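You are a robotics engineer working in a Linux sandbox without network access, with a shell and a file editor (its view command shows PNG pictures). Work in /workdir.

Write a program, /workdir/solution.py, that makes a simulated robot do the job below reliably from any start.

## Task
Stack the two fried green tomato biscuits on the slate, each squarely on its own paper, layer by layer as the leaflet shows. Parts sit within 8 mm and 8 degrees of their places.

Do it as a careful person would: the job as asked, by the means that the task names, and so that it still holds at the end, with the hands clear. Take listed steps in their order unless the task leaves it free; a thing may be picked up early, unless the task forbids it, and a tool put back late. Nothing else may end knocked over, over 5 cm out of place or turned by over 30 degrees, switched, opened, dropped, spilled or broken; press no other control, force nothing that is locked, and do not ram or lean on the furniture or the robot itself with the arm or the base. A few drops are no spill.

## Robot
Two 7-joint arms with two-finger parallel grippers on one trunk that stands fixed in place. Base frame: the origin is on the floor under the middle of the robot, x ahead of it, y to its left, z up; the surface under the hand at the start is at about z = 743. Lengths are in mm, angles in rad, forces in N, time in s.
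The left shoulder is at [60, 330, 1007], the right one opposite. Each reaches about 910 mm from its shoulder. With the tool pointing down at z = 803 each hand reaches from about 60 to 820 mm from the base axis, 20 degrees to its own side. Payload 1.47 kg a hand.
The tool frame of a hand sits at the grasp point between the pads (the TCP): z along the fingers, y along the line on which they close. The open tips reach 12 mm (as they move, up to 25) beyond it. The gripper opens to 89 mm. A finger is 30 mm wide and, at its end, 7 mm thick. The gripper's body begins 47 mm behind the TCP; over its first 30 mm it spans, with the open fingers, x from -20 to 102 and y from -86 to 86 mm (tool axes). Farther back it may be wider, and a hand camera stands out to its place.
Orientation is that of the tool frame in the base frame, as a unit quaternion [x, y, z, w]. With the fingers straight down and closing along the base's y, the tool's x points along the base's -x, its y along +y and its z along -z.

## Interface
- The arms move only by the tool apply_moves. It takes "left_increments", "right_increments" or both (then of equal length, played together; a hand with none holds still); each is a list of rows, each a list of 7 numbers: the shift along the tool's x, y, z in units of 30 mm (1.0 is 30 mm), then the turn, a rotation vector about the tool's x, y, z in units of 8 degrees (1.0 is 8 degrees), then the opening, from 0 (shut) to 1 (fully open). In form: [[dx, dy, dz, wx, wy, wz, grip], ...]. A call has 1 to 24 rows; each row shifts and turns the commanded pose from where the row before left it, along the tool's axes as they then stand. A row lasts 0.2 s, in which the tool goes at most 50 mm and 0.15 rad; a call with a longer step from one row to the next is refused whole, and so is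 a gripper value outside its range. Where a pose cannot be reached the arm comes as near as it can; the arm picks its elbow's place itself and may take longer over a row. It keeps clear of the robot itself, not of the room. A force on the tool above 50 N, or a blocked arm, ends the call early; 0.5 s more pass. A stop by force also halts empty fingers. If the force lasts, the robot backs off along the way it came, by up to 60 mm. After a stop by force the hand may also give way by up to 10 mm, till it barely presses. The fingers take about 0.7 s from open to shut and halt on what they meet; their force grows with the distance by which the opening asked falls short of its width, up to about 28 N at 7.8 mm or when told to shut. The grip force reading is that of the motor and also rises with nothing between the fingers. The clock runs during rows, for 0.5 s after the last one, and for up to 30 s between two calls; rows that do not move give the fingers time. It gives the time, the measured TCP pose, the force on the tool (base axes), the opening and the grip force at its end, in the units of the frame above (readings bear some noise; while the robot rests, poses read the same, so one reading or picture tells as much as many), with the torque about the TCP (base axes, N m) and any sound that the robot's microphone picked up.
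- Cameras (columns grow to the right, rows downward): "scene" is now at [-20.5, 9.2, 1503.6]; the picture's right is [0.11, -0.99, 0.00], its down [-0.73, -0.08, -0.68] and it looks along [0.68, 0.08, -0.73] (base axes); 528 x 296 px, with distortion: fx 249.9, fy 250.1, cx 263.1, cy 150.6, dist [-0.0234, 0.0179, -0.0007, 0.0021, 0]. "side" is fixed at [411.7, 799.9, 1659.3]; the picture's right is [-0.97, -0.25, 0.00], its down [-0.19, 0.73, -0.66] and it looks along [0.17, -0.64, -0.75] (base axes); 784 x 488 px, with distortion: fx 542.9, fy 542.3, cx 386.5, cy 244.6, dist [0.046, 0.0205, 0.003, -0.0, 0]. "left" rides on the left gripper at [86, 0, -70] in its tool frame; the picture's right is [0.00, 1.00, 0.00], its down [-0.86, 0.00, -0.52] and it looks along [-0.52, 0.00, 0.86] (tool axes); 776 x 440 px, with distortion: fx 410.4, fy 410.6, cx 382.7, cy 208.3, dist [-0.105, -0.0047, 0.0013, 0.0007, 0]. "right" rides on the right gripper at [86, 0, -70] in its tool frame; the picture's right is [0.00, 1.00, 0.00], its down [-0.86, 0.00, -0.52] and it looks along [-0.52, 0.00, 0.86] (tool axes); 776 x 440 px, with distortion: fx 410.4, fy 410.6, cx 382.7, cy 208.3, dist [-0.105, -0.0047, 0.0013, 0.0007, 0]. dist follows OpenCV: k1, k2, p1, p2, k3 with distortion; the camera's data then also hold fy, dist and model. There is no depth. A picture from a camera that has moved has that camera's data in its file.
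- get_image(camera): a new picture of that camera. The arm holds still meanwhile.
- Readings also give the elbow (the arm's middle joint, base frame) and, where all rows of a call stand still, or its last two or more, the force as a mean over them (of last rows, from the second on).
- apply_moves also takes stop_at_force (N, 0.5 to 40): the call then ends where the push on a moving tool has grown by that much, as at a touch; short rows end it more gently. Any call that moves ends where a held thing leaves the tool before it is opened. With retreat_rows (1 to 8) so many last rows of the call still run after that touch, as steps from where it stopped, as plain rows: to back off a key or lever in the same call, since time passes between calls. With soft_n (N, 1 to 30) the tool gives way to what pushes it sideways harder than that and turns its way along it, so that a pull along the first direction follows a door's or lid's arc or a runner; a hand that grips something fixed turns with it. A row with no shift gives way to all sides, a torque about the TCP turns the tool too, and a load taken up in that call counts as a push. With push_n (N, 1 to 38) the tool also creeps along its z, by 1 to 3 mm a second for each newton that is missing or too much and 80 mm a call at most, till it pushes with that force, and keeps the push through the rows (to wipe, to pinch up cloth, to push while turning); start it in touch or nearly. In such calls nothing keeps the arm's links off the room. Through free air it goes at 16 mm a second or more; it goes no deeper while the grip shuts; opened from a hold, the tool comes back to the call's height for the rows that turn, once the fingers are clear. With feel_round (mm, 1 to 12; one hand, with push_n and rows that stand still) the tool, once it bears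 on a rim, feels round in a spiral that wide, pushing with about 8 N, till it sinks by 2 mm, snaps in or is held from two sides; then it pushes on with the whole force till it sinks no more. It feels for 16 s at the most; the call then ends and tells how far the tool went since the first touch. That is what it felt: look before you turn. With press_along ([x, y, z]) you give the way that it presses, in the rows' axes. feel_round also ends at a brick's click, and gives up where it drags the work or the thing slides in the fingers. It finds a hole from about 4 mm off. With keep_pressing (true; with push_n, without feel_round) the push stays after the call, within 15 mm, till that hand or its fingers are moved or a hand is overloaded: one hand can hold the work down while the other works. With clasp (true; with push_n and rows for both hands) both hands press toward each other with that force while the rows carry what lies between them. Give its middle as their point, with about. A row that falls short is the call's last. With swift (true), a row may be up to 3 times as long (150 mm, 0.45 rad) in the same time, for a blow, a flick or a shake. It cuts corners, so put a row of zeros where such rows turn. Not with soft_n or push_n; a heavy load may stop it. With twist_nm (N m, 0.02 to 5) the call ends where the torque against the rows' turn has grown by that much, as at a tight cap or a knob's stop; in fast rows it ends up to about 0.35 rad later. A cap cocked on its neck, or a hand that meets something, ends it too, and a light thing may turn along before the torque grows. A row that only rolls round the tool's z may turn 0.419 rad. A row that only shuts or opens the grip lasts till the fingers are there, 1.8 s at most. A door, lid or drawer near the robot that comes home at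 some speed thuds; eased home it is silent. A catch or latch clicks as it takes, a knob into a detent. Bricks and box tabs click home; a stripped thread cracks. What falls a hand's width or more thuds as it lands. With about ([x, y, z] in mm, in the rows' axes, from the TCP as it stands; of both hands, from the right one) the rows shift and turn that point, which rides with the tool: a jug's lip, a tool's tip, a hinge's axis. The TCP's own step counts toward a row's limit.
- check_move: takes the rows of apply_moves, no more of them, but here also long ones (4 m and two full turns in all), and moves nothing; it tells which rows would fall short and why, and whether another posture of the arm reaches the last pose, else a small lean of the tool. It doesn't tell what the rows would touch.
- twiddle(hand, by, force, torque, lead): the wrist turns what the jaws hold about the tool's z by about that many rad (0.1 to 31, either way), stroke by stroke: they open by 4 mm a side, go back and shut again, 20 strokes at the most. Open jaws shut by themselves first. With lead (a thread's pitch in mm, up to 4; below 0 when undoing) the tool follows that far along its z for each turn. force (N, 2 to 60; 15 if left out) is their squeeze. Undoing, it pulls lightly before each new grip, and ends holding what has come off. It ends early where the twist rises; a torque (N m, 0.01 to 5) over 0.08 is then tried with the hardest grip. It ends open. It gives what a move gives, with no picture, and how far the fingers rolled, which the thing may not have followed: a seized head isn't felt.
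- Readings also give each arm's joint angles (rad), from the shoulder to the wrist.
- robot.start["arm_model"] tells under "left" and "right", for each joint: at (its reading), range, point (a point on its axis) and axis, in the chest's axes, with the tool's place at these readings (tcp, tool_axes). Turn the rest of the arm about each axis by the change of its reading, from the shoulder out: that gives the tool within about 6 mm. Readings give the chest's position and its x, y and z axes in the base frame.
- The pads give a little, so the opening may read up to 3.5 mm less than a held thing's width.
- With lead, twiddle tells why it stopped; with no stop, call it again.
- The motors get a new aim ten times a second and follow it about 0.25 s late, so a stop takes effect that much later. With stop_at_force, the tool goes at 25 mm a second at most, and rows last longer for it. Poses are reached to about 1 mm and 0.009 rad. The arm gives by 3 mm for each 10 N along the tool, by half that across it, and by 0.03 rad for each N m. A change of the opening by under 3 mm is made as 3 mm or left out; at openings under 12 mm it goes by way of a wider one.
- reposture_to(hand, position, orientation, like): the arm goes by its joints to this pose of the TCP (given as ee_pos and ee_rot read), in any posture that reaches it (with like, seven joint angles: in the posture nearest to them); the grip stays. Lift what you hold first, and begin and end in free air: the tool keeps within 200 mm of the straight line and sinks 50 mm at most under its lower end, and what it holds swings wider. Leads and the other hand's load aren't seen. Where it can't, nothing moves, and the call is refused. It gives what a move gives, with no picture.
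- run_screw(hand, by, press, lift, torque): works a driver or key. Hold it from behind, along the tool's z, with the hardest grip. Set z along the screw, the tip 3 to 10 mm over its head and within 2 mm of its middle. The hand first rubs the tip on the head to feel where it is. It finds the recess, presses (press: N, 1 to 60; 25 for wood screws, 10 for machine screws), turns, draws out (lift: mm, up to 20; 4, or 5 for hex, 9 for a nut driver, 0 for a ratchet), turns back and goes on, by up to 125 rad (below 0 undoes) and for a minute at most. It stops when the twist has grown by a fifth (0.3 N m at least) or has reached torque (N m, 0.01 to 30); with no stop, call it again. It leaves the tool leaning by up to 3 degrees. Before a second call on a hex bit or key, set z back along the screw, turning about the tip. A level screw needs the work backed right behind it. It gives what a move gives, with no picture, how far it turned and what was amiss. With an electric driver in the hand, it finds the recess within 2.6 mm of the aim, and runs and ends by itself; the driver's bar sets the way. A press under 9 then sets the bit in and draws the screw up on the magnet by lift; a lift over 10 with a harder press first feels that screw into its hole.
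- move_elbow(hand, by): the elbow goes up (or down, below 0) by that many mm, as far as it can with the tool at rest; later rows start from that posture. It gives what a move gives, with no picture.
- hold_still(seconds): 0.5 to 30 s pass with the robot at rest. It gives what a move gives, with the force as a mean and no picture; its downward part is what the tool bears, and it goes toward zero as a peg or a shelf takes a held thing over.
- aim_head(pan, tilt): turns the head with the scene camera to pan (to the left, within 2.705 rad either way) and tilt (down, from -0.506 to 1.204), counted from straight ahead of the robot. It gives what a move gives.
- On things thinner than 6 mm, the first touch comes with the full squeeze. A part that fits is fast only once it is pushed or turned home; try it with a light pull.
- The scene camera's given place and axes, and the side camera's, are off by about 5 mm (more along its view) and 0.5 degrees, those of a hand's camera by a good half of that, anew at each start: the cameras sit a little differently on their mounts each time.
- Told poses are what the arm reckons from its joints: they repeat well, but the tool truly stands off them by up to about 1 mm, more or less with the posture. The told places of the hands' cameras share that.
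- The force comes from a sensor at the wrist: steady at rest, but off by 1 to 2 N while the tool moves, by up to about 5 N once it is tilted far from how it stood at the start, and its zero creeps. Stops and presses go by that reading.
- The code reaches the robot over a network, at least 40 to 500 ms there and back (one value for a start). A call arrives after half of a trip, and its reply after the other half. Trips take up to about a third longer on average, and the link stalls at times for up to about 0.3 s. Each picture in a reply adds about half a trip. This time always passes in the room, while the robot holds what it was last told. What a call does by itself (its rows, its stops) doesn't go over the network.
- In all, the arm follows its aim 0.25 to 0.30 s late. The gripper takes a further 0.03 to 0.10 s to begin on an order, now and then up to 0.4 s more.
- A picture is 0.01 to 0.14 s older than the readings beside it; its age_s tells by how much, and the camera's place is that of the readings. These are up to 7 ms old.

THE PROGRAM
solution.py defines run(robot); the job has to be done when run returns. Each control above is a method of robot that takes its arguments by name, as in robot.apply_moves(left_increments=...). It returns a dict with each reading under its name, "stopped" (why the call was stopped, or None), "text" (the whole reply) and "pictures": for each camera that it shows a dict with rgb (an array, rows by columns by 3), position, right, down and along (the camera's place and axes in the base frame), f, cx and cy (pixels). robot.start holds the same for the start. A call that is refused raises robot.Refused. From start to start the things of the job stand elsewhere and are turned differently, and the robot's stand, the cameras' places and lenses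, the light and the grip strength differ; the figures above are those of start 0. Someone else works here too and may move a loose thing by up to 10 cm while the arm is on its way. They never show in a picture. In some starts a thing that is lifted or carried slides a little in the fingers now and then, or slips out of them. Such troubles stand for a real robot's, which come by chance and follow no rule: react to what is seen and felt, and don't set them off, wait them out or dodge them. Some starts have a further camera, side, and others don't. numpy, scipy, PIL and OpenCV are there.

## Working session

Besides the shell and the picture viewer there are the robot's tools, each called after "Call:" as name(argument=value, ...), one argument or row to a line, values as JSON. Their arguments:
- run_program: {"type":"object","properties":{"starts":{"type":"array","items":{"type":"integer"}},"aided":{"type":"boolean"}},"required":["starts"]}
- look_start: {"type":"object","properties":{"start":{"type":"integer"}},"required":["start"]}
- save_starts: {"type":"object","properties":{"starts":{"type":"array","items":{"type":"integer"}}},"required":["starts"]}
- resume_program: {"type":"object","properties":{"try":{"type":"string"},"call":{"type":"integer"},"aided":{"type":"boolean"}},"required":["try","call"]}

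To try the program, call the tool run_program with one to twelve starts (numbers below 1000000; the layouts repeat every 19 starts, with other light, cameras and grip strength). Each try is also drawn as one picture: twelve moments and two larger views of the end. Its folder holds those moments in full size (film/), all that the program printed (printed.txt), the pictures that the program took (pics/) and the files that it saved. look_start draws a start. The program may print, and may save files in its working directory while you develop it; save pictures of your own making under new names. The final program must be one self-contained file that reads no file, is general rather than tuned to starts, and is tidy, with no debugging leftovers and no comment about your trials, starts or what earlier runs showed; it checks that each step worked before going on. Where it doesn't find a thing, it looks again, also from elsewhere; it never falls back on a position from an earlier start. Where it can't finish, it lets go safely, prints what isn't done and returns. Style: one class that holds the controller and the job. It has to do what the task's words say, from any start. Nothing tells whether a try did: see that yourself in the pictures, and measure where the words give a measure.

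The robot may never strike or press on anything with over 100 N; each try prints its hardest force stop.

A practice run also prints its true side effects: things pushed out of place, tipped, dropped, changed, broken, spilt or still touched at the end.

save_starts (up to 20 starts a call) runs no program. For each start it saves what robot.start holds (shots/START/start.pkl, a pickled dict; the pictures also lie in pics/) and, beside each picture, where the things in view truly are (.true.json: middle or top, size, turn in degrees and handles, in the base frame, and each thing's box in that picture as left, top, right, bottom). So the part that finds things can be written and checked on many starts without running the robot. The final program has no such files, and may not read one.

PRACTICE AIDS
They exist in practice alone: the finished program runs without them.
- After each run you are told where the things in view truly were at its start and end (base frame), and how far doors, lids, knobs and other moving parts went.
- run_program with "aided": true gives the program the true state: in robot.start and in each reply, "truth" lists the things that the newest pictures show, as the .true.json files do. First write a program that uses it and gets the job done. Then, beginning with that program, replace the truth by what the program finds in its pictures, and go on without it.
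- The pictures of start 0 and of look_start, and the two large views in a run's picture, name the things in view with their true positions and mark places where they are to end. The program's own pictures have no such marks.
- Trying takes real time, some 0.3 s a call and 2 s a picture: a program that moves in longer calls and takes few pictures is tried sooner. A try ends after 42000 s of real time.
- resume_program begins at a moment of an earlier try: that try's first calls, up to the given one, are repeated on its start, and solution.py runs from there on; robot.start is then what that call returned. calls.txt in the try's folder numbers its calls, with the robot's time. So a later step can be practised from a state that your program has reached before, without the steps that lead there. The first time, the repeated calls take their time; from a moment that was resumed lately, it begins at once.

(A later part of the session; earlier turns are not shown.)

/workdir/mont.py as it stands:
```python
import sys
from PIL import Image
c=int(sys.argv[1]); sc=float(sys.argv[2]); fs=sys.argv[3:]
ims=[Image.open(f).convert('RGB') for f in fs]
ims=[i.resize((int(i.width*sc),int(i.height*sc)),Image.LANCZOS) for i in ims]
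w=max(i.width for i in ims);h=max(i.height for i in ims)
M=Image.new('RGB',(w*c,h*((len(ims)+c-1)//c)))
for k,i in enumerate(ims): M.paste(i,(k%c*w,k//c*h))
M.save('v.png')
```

```bash
cd /workdir && grep -v "^     \." runs/015_start1/out.txt | sed 's/array//g' | cut -c1-330 | head -48; grep -E '!!|END|squeeze|lower_ar' runs/015_start1/out.txt | cut -c1-220
```

```text
  calibrate_camera 10 -> None {s=[-2.6  1.4 -1. ] g=[ 97.9 100.  105.5]}
  calibrate_camera 18 -> None {s=[ 1.9  1.3 -2.4] g=[ 96.6 100.  104.2]}
  obs 20 slate [ 0.6  0.1 -0.2] pans [([-0.4, -1.2,  0.4])] held None tops {} new [('egg', ([ -0.5,   5.7, -10. ])), ('top', ([ 0. , -0.8,  1.1])), ('top', ([ 0.5, -0.1,  0.3])), ('cheese', ([-0.2,  1.5,  2. ])), ('green tomato', ([1.5, 2.8, 4.9]))] n 5
## lay 20 bottom red
  obs 22 slate [ 0.5  0.5 -0.2] pans [([-0.4, -0.6,  0.4]), ([-0. ,  1.2,  0.5])] held None tops {} new [('egg', ([ 0.2,  2.1, -4.2])), ('top', ([ 0.9,  1. , -1.1])), ('top', ([0.1, 0.4, 0.2])), ('cheese', ([-0.7,  3.1,  3.2])), ('bottom', ([-0.1, -0.4,  2.1])), ('bottom', ([-0.7,  0.6, -0.1]))] n 7
  obs 25 slate [ 0.4 -0.7 -0.2] pans [([-0. ,  1.2,  0.5]), ([-0.8, -0.2, -0.6])] held None tops {} new [('egg', ([ 0.9,  0.6, -4.2])), ('bottom', ([-0.7,  0.6,  1.7]))] n 7
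  find 25 bottom red -> {kind=bottom top=[555.3 112.6 768.7]} 
  plan_grip 26 {kind=bottom top=[555.3 112.6 768.7]} [650.4 -41.  759.8] -> {heading=-0.41 lean=0.52 opening=68 offset=[-0.2  0.1 -0. ] lowest=752.78 can_feel=True cost=0.00} 
  obs 29 slate [ 0.3 -1.1 -0.2] pans [([-0. ,  1.2,  0.5]), ([-0.8, -0.2, -0.6])] held None tops {} new [('egg', ([-0.2, -0.2, -0.6])), ('bottom', ([-0.8,  0.4, -0.1]))] n 7
  lower_around 33 {kind=bottom top=[555.2 112.4 766.9]} {heading=-0.41 lean=0.52 opening=68 offset=[-0.2  0.1 -0. ] lowest=752.78 can_feel=True cost=0.00} -> True -0.11
  squeeze 38 bottom -> None (0.6, 1.4)
  obs 40 slate [-0.  -0.9 -0.2] pans [([-0. ,  1.2,  0.5]), ([-0.8, -0.2, -0.6])] held (True, ([-0.2,  0.8, -0.9])) tops {} new [('egg', ([-0.3, -0. , -1.2]))] n 6
  pick_up 40 {kind=bottom top=[555.3 112.6 768.7]} red -> True 
  obs 42 slate [-0.   0.3 -0.2] pans [([-0. ,  1.2,  0.5]), ([-0.8, -0.2, -0.6])] held (True, ([-0.2,  0.6, -0.7])) tops {} new [] n 6
  approach_stack 42 red -> True 
  obs 44 slate [-0.2  0.4 -0.2] pans [([-0. ,  1.2,  0.5]), ([-0.8, -0.2, -0.6])] held (True, ([-0.7,  1.1, -0.9])) tops {} new [] n 6
  obs 46 slate [-0.2  0.2 -0.2] pans [([-0. ,  1.2,  0.5]), ([-0.8, -0.2, -0.6])] held (True, ([-0.1,  0.3, -1. ])) tops {} new [] n 6
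  put_down 49  -> True 
  obs 52 slate [-0.2  0.4 -0.2] pans [([-0. ,  1.2,  0.5]), ([-0.9, -1. ,  0.2])] held None tops {'red': ([-1.1, -0.9])} new [('top', ([ 0.1, -0.4,  0.9]))] n 6
  check_stack 52 red -> True 
## lay 52 bottom blue
  obs 54 slate None pans [([-0. ,  1.2,  0.5]), ([-1. , -0.5, -0.7])] held None tops {} new [('bottom', ([-0.5, -0. , -0.1]))] n 6
  find 54 bottom blue -> {kind=bottom top=[533.5 220.  766.9]} 
  plan_grip 55 {kind=bottom top=[533.5 220.  766.9]} [ 617.8 -151.3  759.8] -> {heading=0.71 lean=0.52 opening=62 offset=[-0.1 -0.1 -0. ] lowest=757.83 can_feel=False cost=14.43} 
  obs 58 slate None pans [([-0. ,  1.2,  0.5]), ([-1. , -0.5, -0.7])] held None tops {} new [('egg', ([-0.3, -1.2, -0.7]))] n 5
!! pick_up 58 {kind=bottom top=[533.5 220.  766.9]} blue -> False 
## lay 58 bottom blue
  obs 61 slate [-0.3  0.1 -0.2] pans [([-1.2,  1.7,  1.2]), ([-0.6, -1.2,  0.5])] held None tops {'red': ([-1.3, -1.4])} new [('egg', ([-0.7,  1.2, -4.2])), ('top', ([ 0.3,  0.1, -1.4])), ('top', ([ 0.3,  0.4, -1.4]))] n 5
  obs 63 slate [-0.9 -1.3 -0.2] pans [([-1.2,  1.7,  1.2]), ([-0.4,  0.3,  0.3])] held None tops {} new [('top', ([ 0. , -0.2, -3.8])), ('egg', ([-1.3, -1.1, -4.2])), ('top', ([ 0.2, -1.2, -4.2])), ('bottom', ([-1.7, -0.3, -4.2]))] n 6
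  obs 65 slate [ 0.5 -2.4 -0.2] pans [([-1.2,  1.7,  1.2]), ([-0.9, -0.4, -0.7])] held None tops {} new [('egg', ([ 0.7, -0.3, -4.2])), ('bottom', ([-0.1,  0.5,  0.9]))] n 6
  find 65 bottom blue -> {kind=bottom top=[555.9 157.5 767.9]} 
  plan_grip 66 {kind=bottom top=[555.9 157.5 767.9]} [ 618.5 -154.2  759.8] -> {heading=-0.33 lean=0.52 opening=68 offset=[-0.2  0.1 -0. ] lowest=752.78 can_feel=True cost=0.00} 
  obs 69 slate None pans [([-1.2,  1.7,  1.2]), ([-0.9, -0.4, -0.7])] held None tops {} new [('egg', ([-0.3, -0.3, -0.5])), ('bottom', ([-0.3,  0.5,  0.3]))] n 6
  lower_around 73 {kind=bottom top=[555.7 157.5 767.3]} {heading=-0.33 lean=0.52 opening=68 offset=[-0.2  0.1 -0. ] lowest=752.78 can_feel=True cost=0.00} -> True -0.21
  squeeze 83 bottom -> None (1.0, 1.4)
  obs 85 slate None pans [([-1.2,  1.7,  1.2]), ([-0.9, -0.4, -0.7])] held (True, ([-0.7,  0.4, -0.9])) tops {} new [('egg', ([-0.6, -0.3, -1.1]))] n 5
  pick_up 85 {kind=bottom top=[555.9 157.5 767.9]} blue -> True 
  obs 87 slate [ 0.3  0.7 -0.2] pans [([-1.2,  1.7,  1.2]), ([-0.9, -0.4, -0.7])] held (True, ([ 0.1,  0.3, -0.6])) tops {'red': ([-0.7, -0.5])} new [] n 5
  approach_stack 87 blue -> True 
  obs 89 slate [ 0.1  0.7 -0.2] pans [([-1.2,  1.7,  1.2]), ([-0.9, -0.4, -0.7])] held (True, ([-0.2,  0.4, -1.1])) tops {} new [] n 5
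  obs 91 slate [ 0.3  1.  -0.2] pans [([-1.2,  1.7,  1.2]), ([-0.9, -0.4, -0.7])] held (True, ([-0. ,  1. , -1.2])) tops {} new [] n 5
  put_down 94  -> True 
  obs 97 slate [-0.1  0.6 -0.2] pans [([-0.4,  1.5,  0.8]), ([-0.9, -0.4, -0.7])] held None tops {'blue': ([-0.2, -0.2])} new [('green tomato', ([-0.2,  2.4,  3. ]))] n 5
  check_stack 97 blue -> True 
## lay 97 green tomato blue
  obs 100 slate [ 0.6  1.9 -0.2] pans [([-0.9, -0.4, -0.7]), ([-0.3, -0. , -0.5])] held None tops {'blue': ([-0. , -0.9])} new [('ripe tomato', ([-0.3,  0. ,  1.2])), ('sausage', ([0.1, 1. , 2.1])), ('green tomato', ([-0.4,  0.4,  2.4]))] n 7
  find 100 green tomato blue -> {kind=green tomato top=[ 516.6 -312.6  769.4]} 
  plan_grip 101 {kind=green tomato top=[ 516.6 -312.6  769.4]} [ 618.7 -149.9  773.8] -> {heading=0.04 lean=0.52 opening=71 offset=[0.1 0.  0. ] lowest=752.78 can_feel=False cost=0.00} 
  lower_around 33 {kind=bottom top=[555.2 112.4 766.9]} {heading=-0.41 lean=0.52 opening=68 offset=[-0.2  0.1 -0. ] lowest=752.78 can_feel=True cost=0.00} -> True -0.11
  squeeze 38 bottom -> None (0.6, 1.4)
!! pick_up 58 {kind=bottom top=[533.5 220.  766.9]} blue -> False 
  lower_around 73 {kind=bottom top=[555.7 157.5 767.3]} {heading=-0.33 lean=0.52 opening=68 offset=[-0.2  0.1 -0. ] lowest=752.78 can_feel=True cost=0.00} -> True -0.21
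  squeeze 83 bottom -> None (1.0, 1.4)
  lower_around 106 {kind=green tomato top=[ 517.3 -312.8  768.6]} {heading=0.04 lean=0.52 opening=71 offset=[0.1 0.  0. ] lowest=752.78 can_feel=False cost=0.00} -> True 0.00
  squeeze 108 green tomato -> None (1.1, 0.4)
  lower_around 132 {kind=sausage top=[ 515.8 -398.5  768.3]} {heading=-0.15 lean=0.52 opening=66 offset=[-0.4  0.1 -0. ] lowest=752.78 can_feel=True cost=0.00} -> True -0.24
  squeeze 134 sausage -> None (1.1, 1.3)
  lower_around 158 {kind=ripe tomato top=[ 596.1 -357.   765.9]} {heading=-0.05 lean=0.52 opening=69 offset=[-0.1  0.  -0. ] lowest=752.78 can_feel=True cost=0.00} -> True -0.19
  squeeze 160 ripe tomato -> None (0.7, 0.7)
  lower_around 184 {kind=green tomato top=[ 675.8 -401.5  768.9]} {heading=-0.12 lean=0.52 opening=71 offset=[ 0.1 -0.   0. ] lowest=752.78 can_feel=True cost=0.00} -> True -0.12
  squeeze 186 green tomato -> None (1.1, 0.2)
  lower_around 211 {kind=egg top=[636.6 152.8 765.4]} {heading=-0.30 lean=0.52 opening=68 offset=[-0.2  0.1 -0. ] lowest=752.78 can_feel=True cost=0.00} -> True -0.01
  squeeze 213 egg -> None (1.1, 0.5)
!! set_aside 221
!! put_down 233  -> False 
  lower_around 246 {kind=egg top=[ 494.4 -114.5  762.2]} {heading=0.46 lean=0.52 opening=68 offset=[-0.2 -0.1 -0. ] lowest=748.78 can_feel=True cost=0.00} -> True -0.11
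  squeeze 248 egg -> None (1.1, 0.1)
!! carry 254 [ 494.5 -114.4  812.8]  -> False 
!! pick_up 254 {kind=egg top=[ 494.5 -114.7  760.8]} blue -> False 
  lower_around 266 {kind=egg top=[ 494.4 -114.3  761.8]} {heading=0.46 lean=0.52 opening=68 offset=[-0.2 -0.1 -0. ] lowest=748.78 can_feel=True cost=0.00} -> True 0.09
  squeeze 268 egg -> None (1.4, 0.5)
!! carry 274 [ 494.4 -114.3  812.8]  -> False 
!! pick_up 274 {kind=egg top=[ 494.  -114.3  760.8]} blue -> False 
  lower_around 284 {kind=egg top=[ 494.1 -113.4  762.3]} {heading=0.46 lean=0.52 opening=68 offset=[-0.2 -0.1 -0. ] lowest=748.78 can_feel=True cost=0.00} -> True -0.21
  squeeze 286 egg -> None (1.7, 1.3)
  lower_around 312 {kind=cheese top=[ 676.9 -315.5  765.1]} {heading=0.02 lean=0.52 opening=64 offset=[-0.5 -0.  -0. ] lowest=752.78 can_feel=True cost=0.00} -> True -0.15
  squeeze 317 cheese -> None (0.6, 1.3)
  lower_around 344 {kind=top top=[715.6 107.3 773.8]} {heading=-0.33 lean=0.52 opening=68 offset=[-0.2  0.1 -0. ] lowest=752.78 can_feel=True cost=0.00} -> True -0.21
  squeeze 349 top -> None (0.6, 1.6)
  lower_around 372 {kind=top top=[718.1 193.2 773.7]} {heading=-0.21 lean=0.52 opening=68 offset=[-0.2  0.  -0. ] lowest=752.78 can_feel=True cost=0.00} -> True -0.11
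  squeeze 382 top -> None (1.0, 1.2)
END 400 calls 106 pics 527.2 s cpu 45 table 748.7847316200587 surveys 3
```

View /workdir/runs/015_start1/film.png

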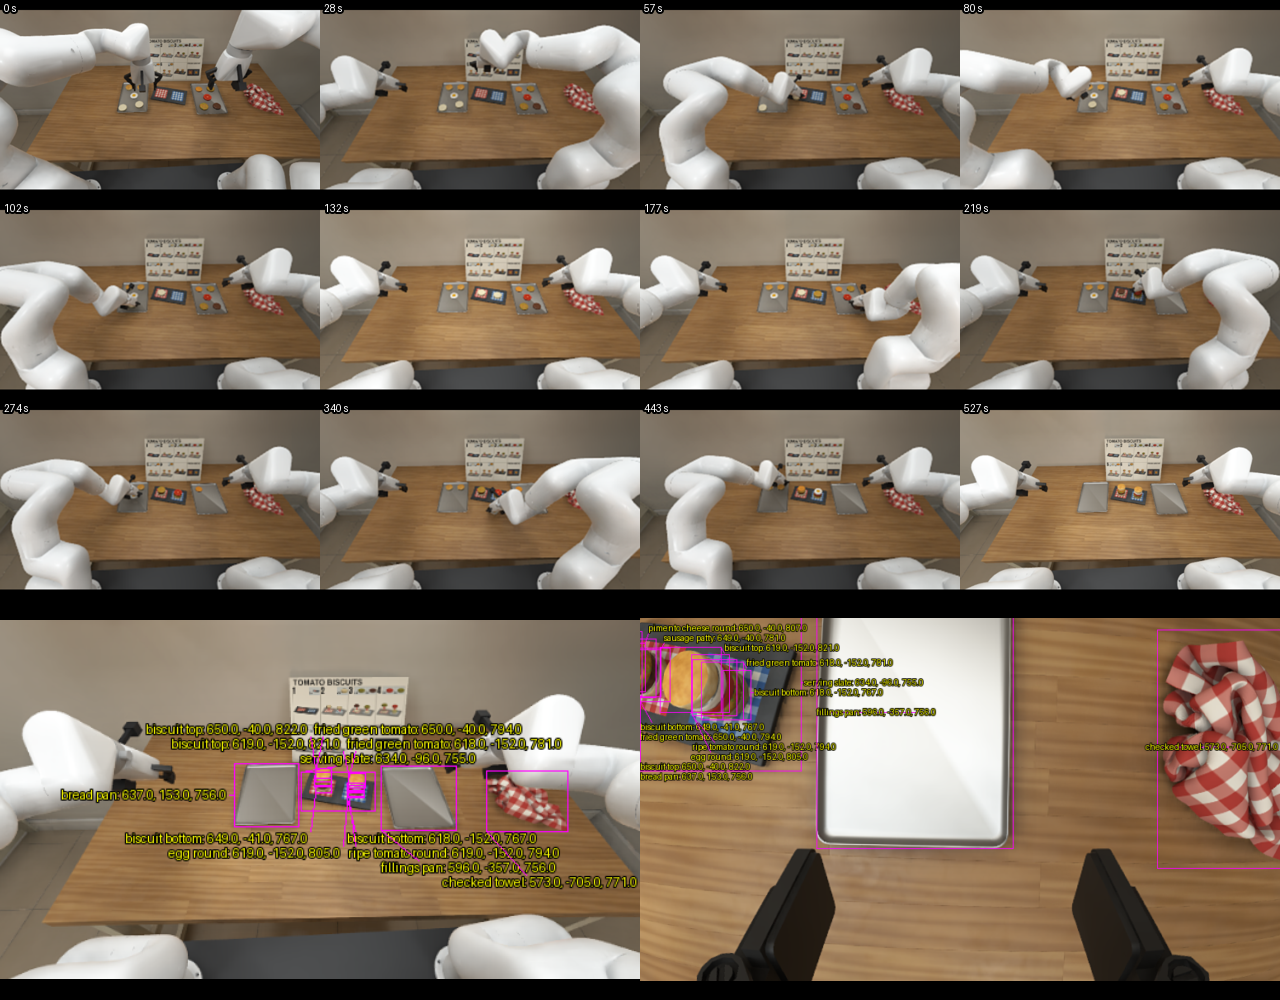

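```bash
cd /workdir && awk '/squeeze 213/,/lower_around 266/' runs/015_start1/out.txt | sed 's/array//g; s/pans \[.*\] held/held/' | cut -c1-220; ls runs/015_start1/pics | grep png | tr '\n' ' ' | cut -c500-1100; sed -n 215,224p runs/015_start1/calls.txt
```

```text
  squeeze 213 egg -> None (1.1, 0.5)
     . 214 apply l 281.9 [635.8 152.3 842.3] F [-0.5  0.9 -1. ] g 52.9 53.2 0.9  
  obs 215 slate [-0.7 -1.7 -0.2] held (True, ([-0.2,  0.5, -1. ])) tops {} new [('top', ([-0. ,  0.1,  0.2])), ('top', ([-0.2, -0.4,  0.4]))] n 3
  pick_up 215 {kind=egg top=[636.5 152.7 762.7]} blue -> True 
     . 216 apply l 286.0 [ 566.7 -109.3  842.1] F [-0.3  0.7 -0.7] g 52.9 53.2 0.6  
  obs 217 slate [ 0.1  0.6 -0.2] held (True, ([ 0.1,  0.7, -1.2])) tops {'blue': ([ 0. , -0.4]), 'red': ([ 0.1, -0.2])} new [] n 3
  approach_stack 217 blue -> True 
     . 218 apply l 288.3 [ 617.7 -151.2  841.4] F [-0.9  0.8 -0.7] g 52.9 53.2 1.6  
  obs 219 slate [ 0.3  0.9 -0.2] held (True, ([-0.7,  1.1, -0.9])) tops {} new [] n 3
     . 220 apply l 289.8 [ 617.8 -151.2  838.5] F [-0.9  0.7 -0.6] g 52.9 53.2 1.2  
  obs 221 slate None held (True, ([ 0.2,  0.8, -0.8])) tops {} new [] n 3
!! set_aside 221
     . 222 apply l 291.3 [ 617.7 -151.   842.4] F [-0.7  1.  -0.7] g 52.9 53.2 1.4  
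  obs 223 slate [ 0.   0.6 -0.2] held (True, ([ 0.1, -0.1, -0.9])) tops {} new [] n 3
     . 224 apply l 294.8 [ 494.2 -114.9  842.4] F [-0.7  0.6 -0.6] g 52.9 53.2 1.1  
  obs 225 slate [ 0.7  0.6 -0.2] held (True, ([-0.4,  0.1, -0.9])) tops {} new [] n 3
     . 226 apply l 298.1 [ 493.5 -116.3  788.8] F [-1.   0.6 -0.6] g 52.9 53.2 0.5  
  obs 227 slate [ 1.2  0.5 -0.2] held (True, ([ 0.2,  0.5, -0.5])) tops {} new [] n 3
     . 228 apply l 300.5 [ 493.6 -114.8  778.3] F [-0.6  0.7 -0.5] g 52.9 53.2 0.6  
     . 229 apply l 301.6 [ 493.8 -114.9  778.5] F [-0.7  0.7 -0.4] g 68 67.9 0.0  
     . 230 apply l 302.9 [ 493.2 -113.6  818.4] F [-0.7  0.6 -0.5] g 68 67.9 0.1  
  put_down 230  -> True 
     . 231 apply l 304.0 [ 492.9 -112.9  888.5] F [-0.8  0.7 -0.7] g 68 67.9 0.1  
     . 232 apply l 305.4 [465.1 -85.1 903.8] F [-0.8  0.7 -0.4] g 89.0 88.9 0.1  
  obs 233 slate [ 0.9  0.6 -0.2] held None tops {'red': ([-1. , -0.4])} new [('egg', ([-0.2,  0.5, -0.2]))] n 4
  set_aside 233 -> None 
!! put_down 233  -> False 
     . 234 apply l 307.8 [ 586.8 -123.2  939.5] F [-0.9  0.8 -0.5] g 89.0 88.9 0.1  
  obs 235 slate [-0.2  0.6 -0.2] held None tops {'blue': ([-0. , -0.4])} new [('egg', ([-0.2,  0.6, -0.2]))] n 4
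  check_stack 235 blue -> True 
## lay 235 egg blue
     . 236 apply l 311.9 [480.3 400.6 998.7] F [-0.5  0.6 -0.6] g 89.0 88.9 0.1  
     . 237 apply r 314.2 [ 455.5 -133.7  903.8] F [-0.9  1.9  0.2] g 89.0 88.9 0.2  
  obs 238 slate [ 1.7  0.1 -0.2] held None tops {} new [('egg', ([ 0.5,  0.3, -0.2]))] n 4
  find 238 egg blue -> {kind=egg top=[ 494.5 -114.7  760.8]} 
  plan_grip 239 {kind=egg top=[ 494.5 -114.7  760.8]} [ 619.7 -151.7  798.8] -> {heading=0.46 lean=0.52 opening=68 offset=[-0.2 -0.1 -0. ] lowest=748.78 can_feel=True cost=0.00} 
     . 240 apply r 316.8 [ 494.  -115.2  827.2] F [-0.8  1.7  0. ] g 68 67.9 0.0  
     . 241 apply r 318.1 [ 494.2 -115.3  798.5] F [-0.6  1.7  0.1] g 68 67.9 0.0  
  obs 242 slate [ 1.   0.1 -0.2] held None tops {} new [('egg', ([0.4, 0.5, 1.2]))] n 4
     . 243 apply r 319.4 [ 494.5 -114.3  798.4] F [-0.7  1.8  0.2] g 68 67.9 0.1  
     . 244 apply r 321.9 [ 493.5 -115.4  778.1] F [-0.7  2.   0.3] g 68 67.9 0.1  
     . 245 apply r 324.6 [ 493.7 -114.9  773.7] F [-0.8  2.   0.9] g 68 67.9 0.1 stopped in row 10 (right hand): the force on the tool changed by as much as was asked; the 
     . 246 apply r 325.7 [ 494.5 -114.3  777.9] F [-0.6  1.9  0.1] g 68 67.9 0.1  
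  lower_around 246 {kind=egg top=[ 494.4 -114.5  762.2]} {heading=0.46 lean=0.52 opening=68 offset=[-0.2 -0.1 -0. ] lowest=748.78 can_feel=True cost=0.00} -> True -0.11
     . 247 apply r 326.8 [ 494.6 -114.2  777.9] F [-0.3  2.   0.1] g 56.8 56.7 0.0  
     . 248 apply r 328.1 [ 494.6 -114.3  778. ] F [-0.2  1.9  0.4] g 52.9 52.8 0.1  
  squeeze 248 egg -> None (1.1, 0.1)
     . 249 apply r 330.2 [ 495.3 -114.6  842.4] F [-0.6  1.5  0.3] g 52.9 52.8 0.0  
  obs 250 slate [ 0.9  0.2 -0.2] held (False, ([ 1. ,  0.3, 64.2])) tops {'blue': ([ 1.1, -2.4])} new [('egg', ([0.1, 0.6, 0.6]))] n 4
     . 251 apply r 332.0 [ 495.  -114.3  842.8] F [-0.5  2.   0.2] g 68 67.9 0.0  
     . 252 apply r 333.5 [ 494.9 -114.3  882.3] F [-0.6  1.7 -0.2] g 68 67.9 0.0  
     . 253 apply r 334.6 [ 456.2 -133.2  928.2] F [-0.8  1.9 -0.2] g 89.0 88.9 0.1  
  obs 254 slate [ 1.3  0.2 -0.2] held None tops {'blue': ([ 1. , -1.4])} new [('egg', ([ 0.1,  0.8, -0.2]))] n 4
!! carry 254 [ 494.5 -114.4  812.8]  -> False 
!! pick_up 254 {kind=egg top=[ 494.5 -114.7  760.8]} blue -> False 
## lay 254 egg blue
     . 255 apply r 336.4 [ 456.  -133.9  904.4] F [-0.6  2.   0. ] g 89.0 88.9 0.0  
  obs 256 slate [ 1.4  0.1 -0.2] held None tops {} new [('egg', ([-0. ,  0.7, -0.2])), ('ripe tomato', ([  3. ,  -0.7, -37.1]))] n 5
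  find 256 egg blue -> {kind=egg top=[ 494.  -114.3  760.8]} 
  plan_grip 257 {kind=egg top=[ 494.  -114.3  760.8]} [ 619.5 -151.7  798.8] -> {heading=0.46 lean=0.52 opening=68 offset=[-0.2 -0.1 -0. ] lowest=748.78 can_feel=True cost=0.00} 
     . 258 apply r 338.9 [ 493.8 -114.2  828.5] F [-0.6  1.7  0.7] g 68 67.9 0.0  
     . 259 apply r 340.2 [ 493.4 -113.5  796.7] F [-0.2  1.7  0. ] g 68 67.9 0.1  
  obs 260 slate [ 1.4 -0.2 -0.2] held None tops {} new [('egg', ([0.4, 0.7, 0.8]))] n 5
     . 261 apply r 341.6 [ 494.6 -114.8  797.3] F [-0.4  2.2  0.2] g 68 67.9 0.0  
     . 262 apply r 343.3 [ 494.2 -114.7  778.2] F [-0.7  2.   0. ] g 68 67.9 0.0  
     . 263 apply r 345.6 [ 494.7 -114.9  773.9] F [-0.5  1.6  1. ] g 68 67.9 0.0 stopped in row 7 (right hand): the force on the tool changed by as much as was asked; the  
     . 264 apply r 346.6 [ 493.8 -114.6  777.8] F [-0.6  2.   0.2] g 68 67.9 0.1  
     . 265 apply r 347.6 [ 495.1 -114.   779.1] F [-0.7  1.9 -0.2] g 68 67.9 0.2  
     . 266 apply r 348.4 [ 493.  -113.9  779.3] F [-0.7  2.   0.4] g 68 67.9 0.0  
  lower_around 266 {kind=egg top=[ 494.4 -114.3  761.8]} {heading=0.46 lean=0.52 opening=68 offset=[-0.2 -0.1 -0. ] lowest=748.78 can_feel=True cost=0.00} -> True 0.09
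ight.png 146_right.png 148_right.png 153_right.png 162_right.png 164_right.png 166_right.png 169_right.png 175_right.png 177_right.png 182_right.png 191_right.png 193_right.png 195_right.png 198_right.png 204_right.png 206_right.png 211_right.png 220_right.png 222_right.png 224_right.png 226_right.png 233_right.png 236_left.png 240_left.png 249_left.png 251_left.png 253_left.png 256_left.png 258_left.png 260_left.png 262_left.png 269_left.png 271_left.png 274_right.png 278_right.png 287_right.png 291_right.png 293_right.png 298_right.png 308_right.png 312_right.png 315_right.png 319_right.png 3
215 282.1 s get_image
216 286.0 s apply_moves
217 286.2 s get_image
218 288.3 s apply_moves
219 288.5 s get_image
220 289.8 s apply_moves
221 290.0 s get_image
222 291.3 s apply_moves
223 291.5 s get_image
224 294.8 s apply_moves
```

```bash
cd /workdir && awk '/lower_around 266/,/carry 274/' runs/015_start1/out.txt | sed 's/array//g; s/pans \[.*\] held/held/' | cut -c1-200 | head -6; cat dev/e4.py | head -40; cat runs/006_start5/out.txt runs/006_start5/printed.txt 2>/dev/null | cut -c1-260 | head -30; python mont.py 2 1 runs/015_start1/pics/258_left.png $(ls runs/015_start1/pics/*_left.png | sed -n 15p)
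```

```text
  lower_around 266 {kind=egg top=[ 494.4 -114.3  761.8]} {heading=0.46 lean=0.52 opening=68 offset=[-0.2 -0.1 -0. ] lowest=748.78 can_feel=True cost=0.00} -> True 0.09
     . 267 apply r 349.5 [ 493.8 -113.8  779.1] F [-0.6  1.7  0.2] g 56.5 56.7 0.0  
     . 268 apply r 350.9 [ 493.8 -113.9  779. ] F [-0.5  1.9  0.2] g 52.6 52.8 0.5  
  squeeze 268 egg -> None (1.4, 0.5)
     . 269 apply r 353.0 [ 493.4 -114.   842.8] F [-0.5  1.9  0.1] g 52.6 52.8 0.0  
  obs 270 slate [ 1.3  0.3 -0.2] held (False, ([ 0. , -0.3, 63.6])) tops {'blue': ([ 1.6, -1.9])} new [('egg', ([-0. ,  0.4,  0.2]))] n 4
def run(robot):
    c=C(robot)
    T=list(c.truth)
    c.flip('left'); c.flip('right')
    tests=[('right','ripe',0,(3,3,2,4,6,2,10,2)),('right','fried',1,(3,3,4,6,2,10,2)),('right','sausage',0,(3,6,2,52,2)),('left','biscuit top',0,(2,6,2,54,2))]
    for h,name,i,sqs in tests:
        t=[t for t in T if name in t['name']][i]
        x,y,_=t['centre']; D=t['size'][0]; z0=t['foot_top_z'][0]
        tilt=28; R=ori(-3,tilt); a=np.radians(tilt)
        z=z0+2+tip(D)*np.cos(a)+15*np.sin(a)
        c.go(h,[x,y,z+60],R,g=D+16)
        c.go(h,[x,y,z],R,step=8,stop_at_force=4)
        c.pic(h)
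        for sq in sqs:
            c.go(h,g=D+5)
            out=[]
            for k in range(3):
                L=c.go(h,g=D-sq,still=3)
                out.append((round(D-L[h+'_finger_gap'],1),L[h+'_gripper_force'],L[h+'_wrist_force'][2],'S' if L['stopped'] else ''))
            print('==',name,sq,out,[(t['centre'],t['size'],t['tilt']) for t in c.find(name) if abs(t['centre'][0]-x)+abs(t['centre'][1]-y)<30])
            if sq>=10: c.pic(h)
        c.go(h,g=D+16)
        c.pic(h)
        c.go(h,[x,y,z+60],R)
3.6 [520.1 349.7 999.6] [0.026, -0.372, -0.075, 2.524, -0.003, 0.464, -0.047] [1.9, 335.2, 1298.9]
7.2 [ 520.2 -349.4  999.8] [0.003, -0.372, -0.051, 2.525, 0.012, 0.464, -0.054] [2.1, -333.0, 1299.0]
3  left t 8.8 p [576.5 235.9 835.8] err [0.5 0.9 0. ] 0.41 F [-0.1, -0.5, 0.8] g 70.0 69.9 0.0  
4  left t 11.9 p [575.2 234.5 776. ] err [-0.8 -0.5  0.2] 0.23 F [-0.3, -0.7, 0.2] g 70.0 69.9 0.1  
5  left t 13.0 p [575.1 234.6 776. ] err [-0.1  0.1  0. ] 0.0 F [-0.2, -0.7, 0.0] g 59.0 58.8 0.0  [[-0.33, -0.77, 0.14]]
6  left t 14.6 p [575.1 234.6 776. ] err [0. 0. 0.] 0.0 F [-0.4, -0.9, -0.1] g 53.5 54.1 1.9  [[-0.31, -0.81, 0.1]]
7  left t 15.7 p [575.1 234.6 776. ] err [0. 0. 0.] 0.0 F [-0.5, -0.8, 0.2] g 59.0 58.8 0.1  [[-0.33, -0.78, 0.08]]
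8  left t 17.4 p [575.1 234.6 776. ] err [0. 0. 0.] 0.0 F [-0.4, -1.0, 0.1] g 53.0 54.1 3.3  [[-0.33, -0.83, 0.11]]
9  left t 18.4 p [575.1 234.6 776. ] err [0. 0. 0.] 0.0 F [-0.3, -0.8, 0.1] g 59.0 58.8 0.2  [[-0.32, -0.79, 0.11]]
10  left t 20.3 p [575.  234.6 776. ] err [-0.1  0.   0. ] 0.0 F [-0.3, -0.6, 0.1] g 52.5 54.1 3.2  [[-0.35, -0.78, 0.16]]
11  left t 21.8 p [575.  234.6 776. ] err [0. 0. 0.] 0.0 F [-0.3, -0.6, 0.2] g 59.0 58.5 0.1  [[-0.3, -0.76, 0.09]]
12  left t 23.4 p [575.  234.6 776. ] err [0. 0. 0.] 0.0 F [-0.4, -0.7, 0.1] g 52.0 54.1 5.4  [[-0.32, -0.81, 0.1]]
13  left t 24.5 p [575.  234.6 776. ] err [0. 0. 0.] 0.0 F [-0.5, -0.9, 0.0] g 59.0 59.3 0.1  [[-0.29, -0.76, 0.1]]
14  left t 26.1 p [575.  234.6 776. ] err [0. 0. 0.] 0.0 F [-0.3, -0.7, 0.2] g 51.5 54.1 7.3  [[-0.35, -0.8, 0.14]]
15  left t 27.2 p [575.  234.6 776. ] err [0. 0. 0.] 0.0 F [-0.3, -0.7, 0.0] g 59.0 59.3 0.1  [[-0.31, -0.74, 0.11]]
16  left t 29.1 p [575.  234.6 776.1] err [0.  0.  0.1] 0.0 F [-0.4, -0.7, 0.3] g 51.0 54.1 9.8  [[-0.36, -0.74, 0.22]]
== biscuit bottom 1.5 0.3 [(0.5, -0.1, 1.9, -0.1, ''), (1, -0.1, 3.3, 0.1, ''), (1.5, -0.1, 3.2, 0.1, ''), (2, -0.1, 5.4, 0.1, ''), (2.5, -0.1, 7.3, 0.2, ''), (3, -0.1, 9.8, 0.3, '')]
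17  left t 30.2 p [575.  234.6 776.1] err [0. 0. 0.] 0.0 F [-0.2, -0.7, 0.0] g 70.0 69.9 0.2  [[-0.32, -0.76, 0.16]]
18  left t 31.5 p [575.5 235.  837.9] err [-0.5  0.  -0.4] 0.46 F [-0.5, -0.5, 0.7] g 70.0 69.9 0.0  
19  left t 34.6 p [576.7 235.  778.8] err [0.7 0.  0.5] 0.42 F [0.2, -0.3, 0.0] g 70.0 69.9 0.1  
20  left t 35.6 p [576.7 234.8 778.4] err [ 0.  -0.2 -0.4] 0.0 F [0.1, -0.6, 0.1] g 59.0 59.3 0.0  [[0.07, -0.62, 0.07]]
21  left t 37.1 p [576.7 234.8 778.5] err [0.  0.  0.1] 0.0 F [0.2, -0.5, 0.1] g 53.5 54.1 1.0  [[0.06, -0.61, 0.12]]
22  left t 38.2 p [576.7 234.8 778.5] err [0. 0. 0.] 0.0 F [0.0, -0.6, 0.1] g 59.0 58.8 0.0  [[0.08, -0.61, 0.09]]
23  left t 39.8 p [576.7 234.7 778.5] err [ 0.  -0.1  0. ] 0.0 F [0.0, -0.7, 0.2] g 53.0 54.1 2.3  [[0.05, -0.59, 0.07]]
24  left t 40.9 p [576.7 234.7 778.5] err [0. 0. 0.] 0.0 F [-0.1, -0.8, 0.1] g 59.0 58.5 0.2  [[0.04, -0.61, 0.07]]
25  left t 42.8 p [576.7 234.8 778.5] err [0.  0.1 0. ] 0.0 F [0.1, -0.8, 0.1] g 52.5 54.1 3.1  [[0.0, -0.6, 0.13]]
26  left t 43.8 p [576.7 234.8 778.5] err [0. 0. 0.] 0.0 F [0.0, -0.7, 0.2] g 59.0 58.5 0.0  [[0.03, -0.63, 0.07]]
27  left t 45.5 p [576.7 234.8 778.5] err [0. 0. 0.] 0.0 F [0.1, -0.7, 0.3] g 52.0 54.1 5.0  [[-0.03, -0.57, 0.19]]
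28  left t 46.5 p [576.7 234.8 778.5] err [0. 0. 0.] 0.0 F [0.0, -0.6, 0.1] g 59.0 59.3 0.0  [[0.02, -0.63, 0.1]]
29  left t 48.2 p [576.7 234.8 778.6] err [0.  0.  0.1] 0.0 F [0.0, -0.8, 0.1] g 51.5 54.1 7.8  [[0.01, -0.6, 0.15]]
```

View /workdir/v.png

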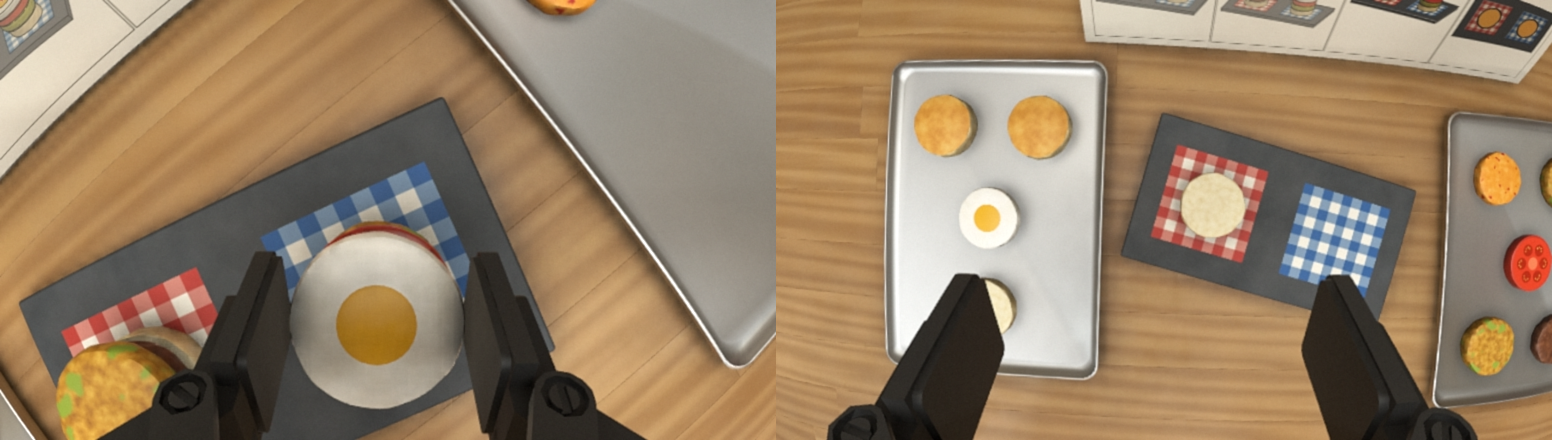

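```bash
cd /workdir && cat runs/006_start5/{out,printed}.txt runs/007_start5/{out,printed}.txt 2>/dev/null | grep '^==' | sed "s/, '')/)/g; s/\[(\[.*//" | cut -c1-190 | grep -v biscuit
```

```text
== egg 1.5 0.5 [(0.5, 0.4, 1.4, 0.1), (1, 0.4, 0.6, 0.3), (1.5, 0.7, 1.5, 0.1, 'S'), (2, 1.2, 1.9, 0.1, 'S'), (2.5, 1.5, 4.0, 1.0), (3, 1.2, 4.1, 0.3, 'S')]
== egg 4 0.2 [(0.5, 0.4, 0.3, 0.3), (1, 0.7, 1.2, 0.1), (1.5, 0.7, 2.4, 0.3), (2, 1.2, 2.6, 0.4), (2.5, 1.5, 4.3, 0.2), (3, 1.5, 4.3, 0.5)]
== sausage 1.5 0.9 [(0.5, 0.0, 0.2, 0.6), (1, 0.8, 1.4, 0.8), (1.5, 1.3, 1.3, 0.9), (2, 1.3, 1.5, 1.0), (2.5, 2.1, 3.6, 1.5), (3, 2.1, 3.1, 1.6)]
== sausage 4 0.8 [(0.5, 0.0, 0.5, 0.2), (1, 0.8, 0.7, 0.5), (1.5, 1.3, 1.4, 0.7), (2, 1.3, 2.5, 0.7), (2.5, 2.1, 3.0, 1.2), (3, 2.1, 3.2, 1.3)]
== fried 1.5 0.2 [(0.5, 0.3, 0.5, 0.6), (1, 0.6, 1.1, 0.8), (1.5, 1.1, 1.2, 1.0), (2, 1.4, 1.9, 1.2), (2.5, 2.1, 3.0, 1.4), (3, 1.9, 3.0, 1.5)]
== fried 4 0.2 [(0.5, 0.3, 0.4, 0.5), (1, 0.6, 0.4, 0.7), (1.5, 1.1, 1.2, 1.0), (2, 1.4, 1.7, 1.1), (2.5, 1.4, 2.6, 0.3), (3, 2.1, 3.6, 1.2)]
== fried 1.5 0.5 [(0.5, 0.3, 0.7, 0.1), (1, 1.1, 1.8, 0.6), (1.5, -1.0, 0.1, 0.6, 'S'), (2, 1.9, 1.8, 0.9), (2.5, 2.1, 1.9, 0.9), (3, 2.7, 2.0, 1.3)]
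== fried 4 -0.3 [(0.5, 0.6, 0.0, 0.5), (1, 0.6, 0.1, 0.6), (1.5, 1.4, 1.0, 0.7), (2, 1.9, 1.1, 0.8), (2.5, 2.1, 2.0, 0.9), (3, 2.1, 1.5, 1.0)]
== ripe 1.5 -0.3 [(0.5, 0.7, 0.7, 0.6), (1, 0.9, 1.2, 0.7), (1.5, 1.4, 0.0, 0.5, 'S'), (2, 1.7, 0.5, 0.6), (2.5, 2.5, 1.0, 0.8), (3, 3.0, 0.1, 0.3, 'S')]
== ripe 4 -0.0 [(0.5, 0.9, 0.1, 0.3), (1, 0.9, 0.0, 0.3), (1.5, 2.2, 0.0, 0.3), (2, 2.2, 0.1, 0.2), (2.5, 2.2, 0.1, 0.3), (3, 3.0, 0.0, 0.4)]
== pimento 1.5 -0.3 [(0.5, 0.1, 1.9, 0.3), (1, 0.1, 2.5, 0.3), (1.5, 0.1, 2.0, 0.3, 'S'), (2, 0.3, 5.7, 0.4), (2.5, 0.3, 7.1, 0.4), (3, 0.3, 10.0, 0.5)]
== pimento 4 2.1 [(0.5, 0.1, 0.4, 0.4), (1, 0.3, 1.8, 0.4), (1.5, 0.3, 3.1, 0.4, 'S'), (2, 0.3, 6.3, 0.5), (2.5, 0.3, 6.8, 0.8), (3, 1.6, 6.0, 4.0)]
== rim 60 3.7
== rim 80 3.8
== rim 83 3.9
== rim 86 5.0
== rim 89 5.0
== rim 92 8.9
== rim 95 11.7
== rim 100 12.5
== rim 104 12.7
== rim 107 12.8
== rim 110 5.0
== ripe 3 [(3.0, 0.1, 0.7, 'S'), (2.5, 0.6, 0.6), (2.5, 0.0, 0.5)] 
== ripe 3 [(2.5, 0.5, 0.8), (2.5, 0.4, 0.7), (2.5, 0.8, 0.7)] 
== ripe 2 [(1.7, 0.0, 0.6), (1.7, 0.1, 0.6), (1.7, 0.1, 0.7)] 
== ripe 4 [(3.8, 0.0, 0.8, 'S'), (3.8, 0.1, 0.6), (3.8, 0.0, 0.6)] 
== ripe 6 [(6.1, 0.2, 0.4, 'S'), (5.9, 0.4, 0.5), (5.9, 0.8, 0.4)] 
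== ripe 2 [(2.2, 0.1, 0.4), (2.2, 0.0, 0.5), (2.2, 0.1, 0.4)] 
== ripe 10 [(9.5, 0.2, 1.5, 'S'), (9.5, 0.5, 0.5), (9.5, 0.6, 0.3)] 
== ripe 2 [(2.5, 0.0, 0.2), (2.5, 0.1, 0.3), (2.5, 0.1, 0.3)] 
== fried 3 [(2.1, 3.1, 1.4), (2.1, 3.3, 1.5), (2.1, 3.2, 1.6)] 
== fried 3 [(1.9, 2.7, 1.2), (1.9, 2.6, 1.4), (1.9, 3.3, 1.5)] 
== fried 4 [(2.7, 3.9, 0.5), (2.7, 4.0, 0.6), (2.7, 3.7, 0.6)] 
== fried 6 [(3.7, 8.4, 2.4), (3.7, 8.9, 3.3), (3.7, 8.7, 2.8)] 
== fried 2 [(1.4, 2.2, 0.7), (1.4, 2.5, 0.7), (1.4, 2.3, 0.8)] 
== fried 10 [(6.6, 10.6, 2.9), (6.6, 10.8, 3.2), (6.6, 10.8, 2.7)] 
== fried 2 [(2.7, 0.1, 0.5), (2.7, 0.0, 0.6), (2.7, 0.1, 0.5)] 
== sausage 3 [(2.1, 3.2, 1.1), (2.1, 3.1, 1.3), (2.1, 3.6, 1.4)] 
== sausage 6 [(3.6, 9.4, 2.8), (3.6, 9.3, 3.2), (3.6, 8.8, 3.0)] 
== sausage 2 [(2.1, 3.3, 1.1), (2.1, 3.1, 1.2), (2.1, 2.8, 1.2)] 
== sausage 52 [(15.6, 24.5, 5.2), (20.0, 22.0, 4.5), (20.0, 22.6, 4.8)] 
== sausage 2 [(2.3, 0.0, 0.4), (2.3, 0.0, 0.5), (2.3, 0.1, 0.5)] 
```

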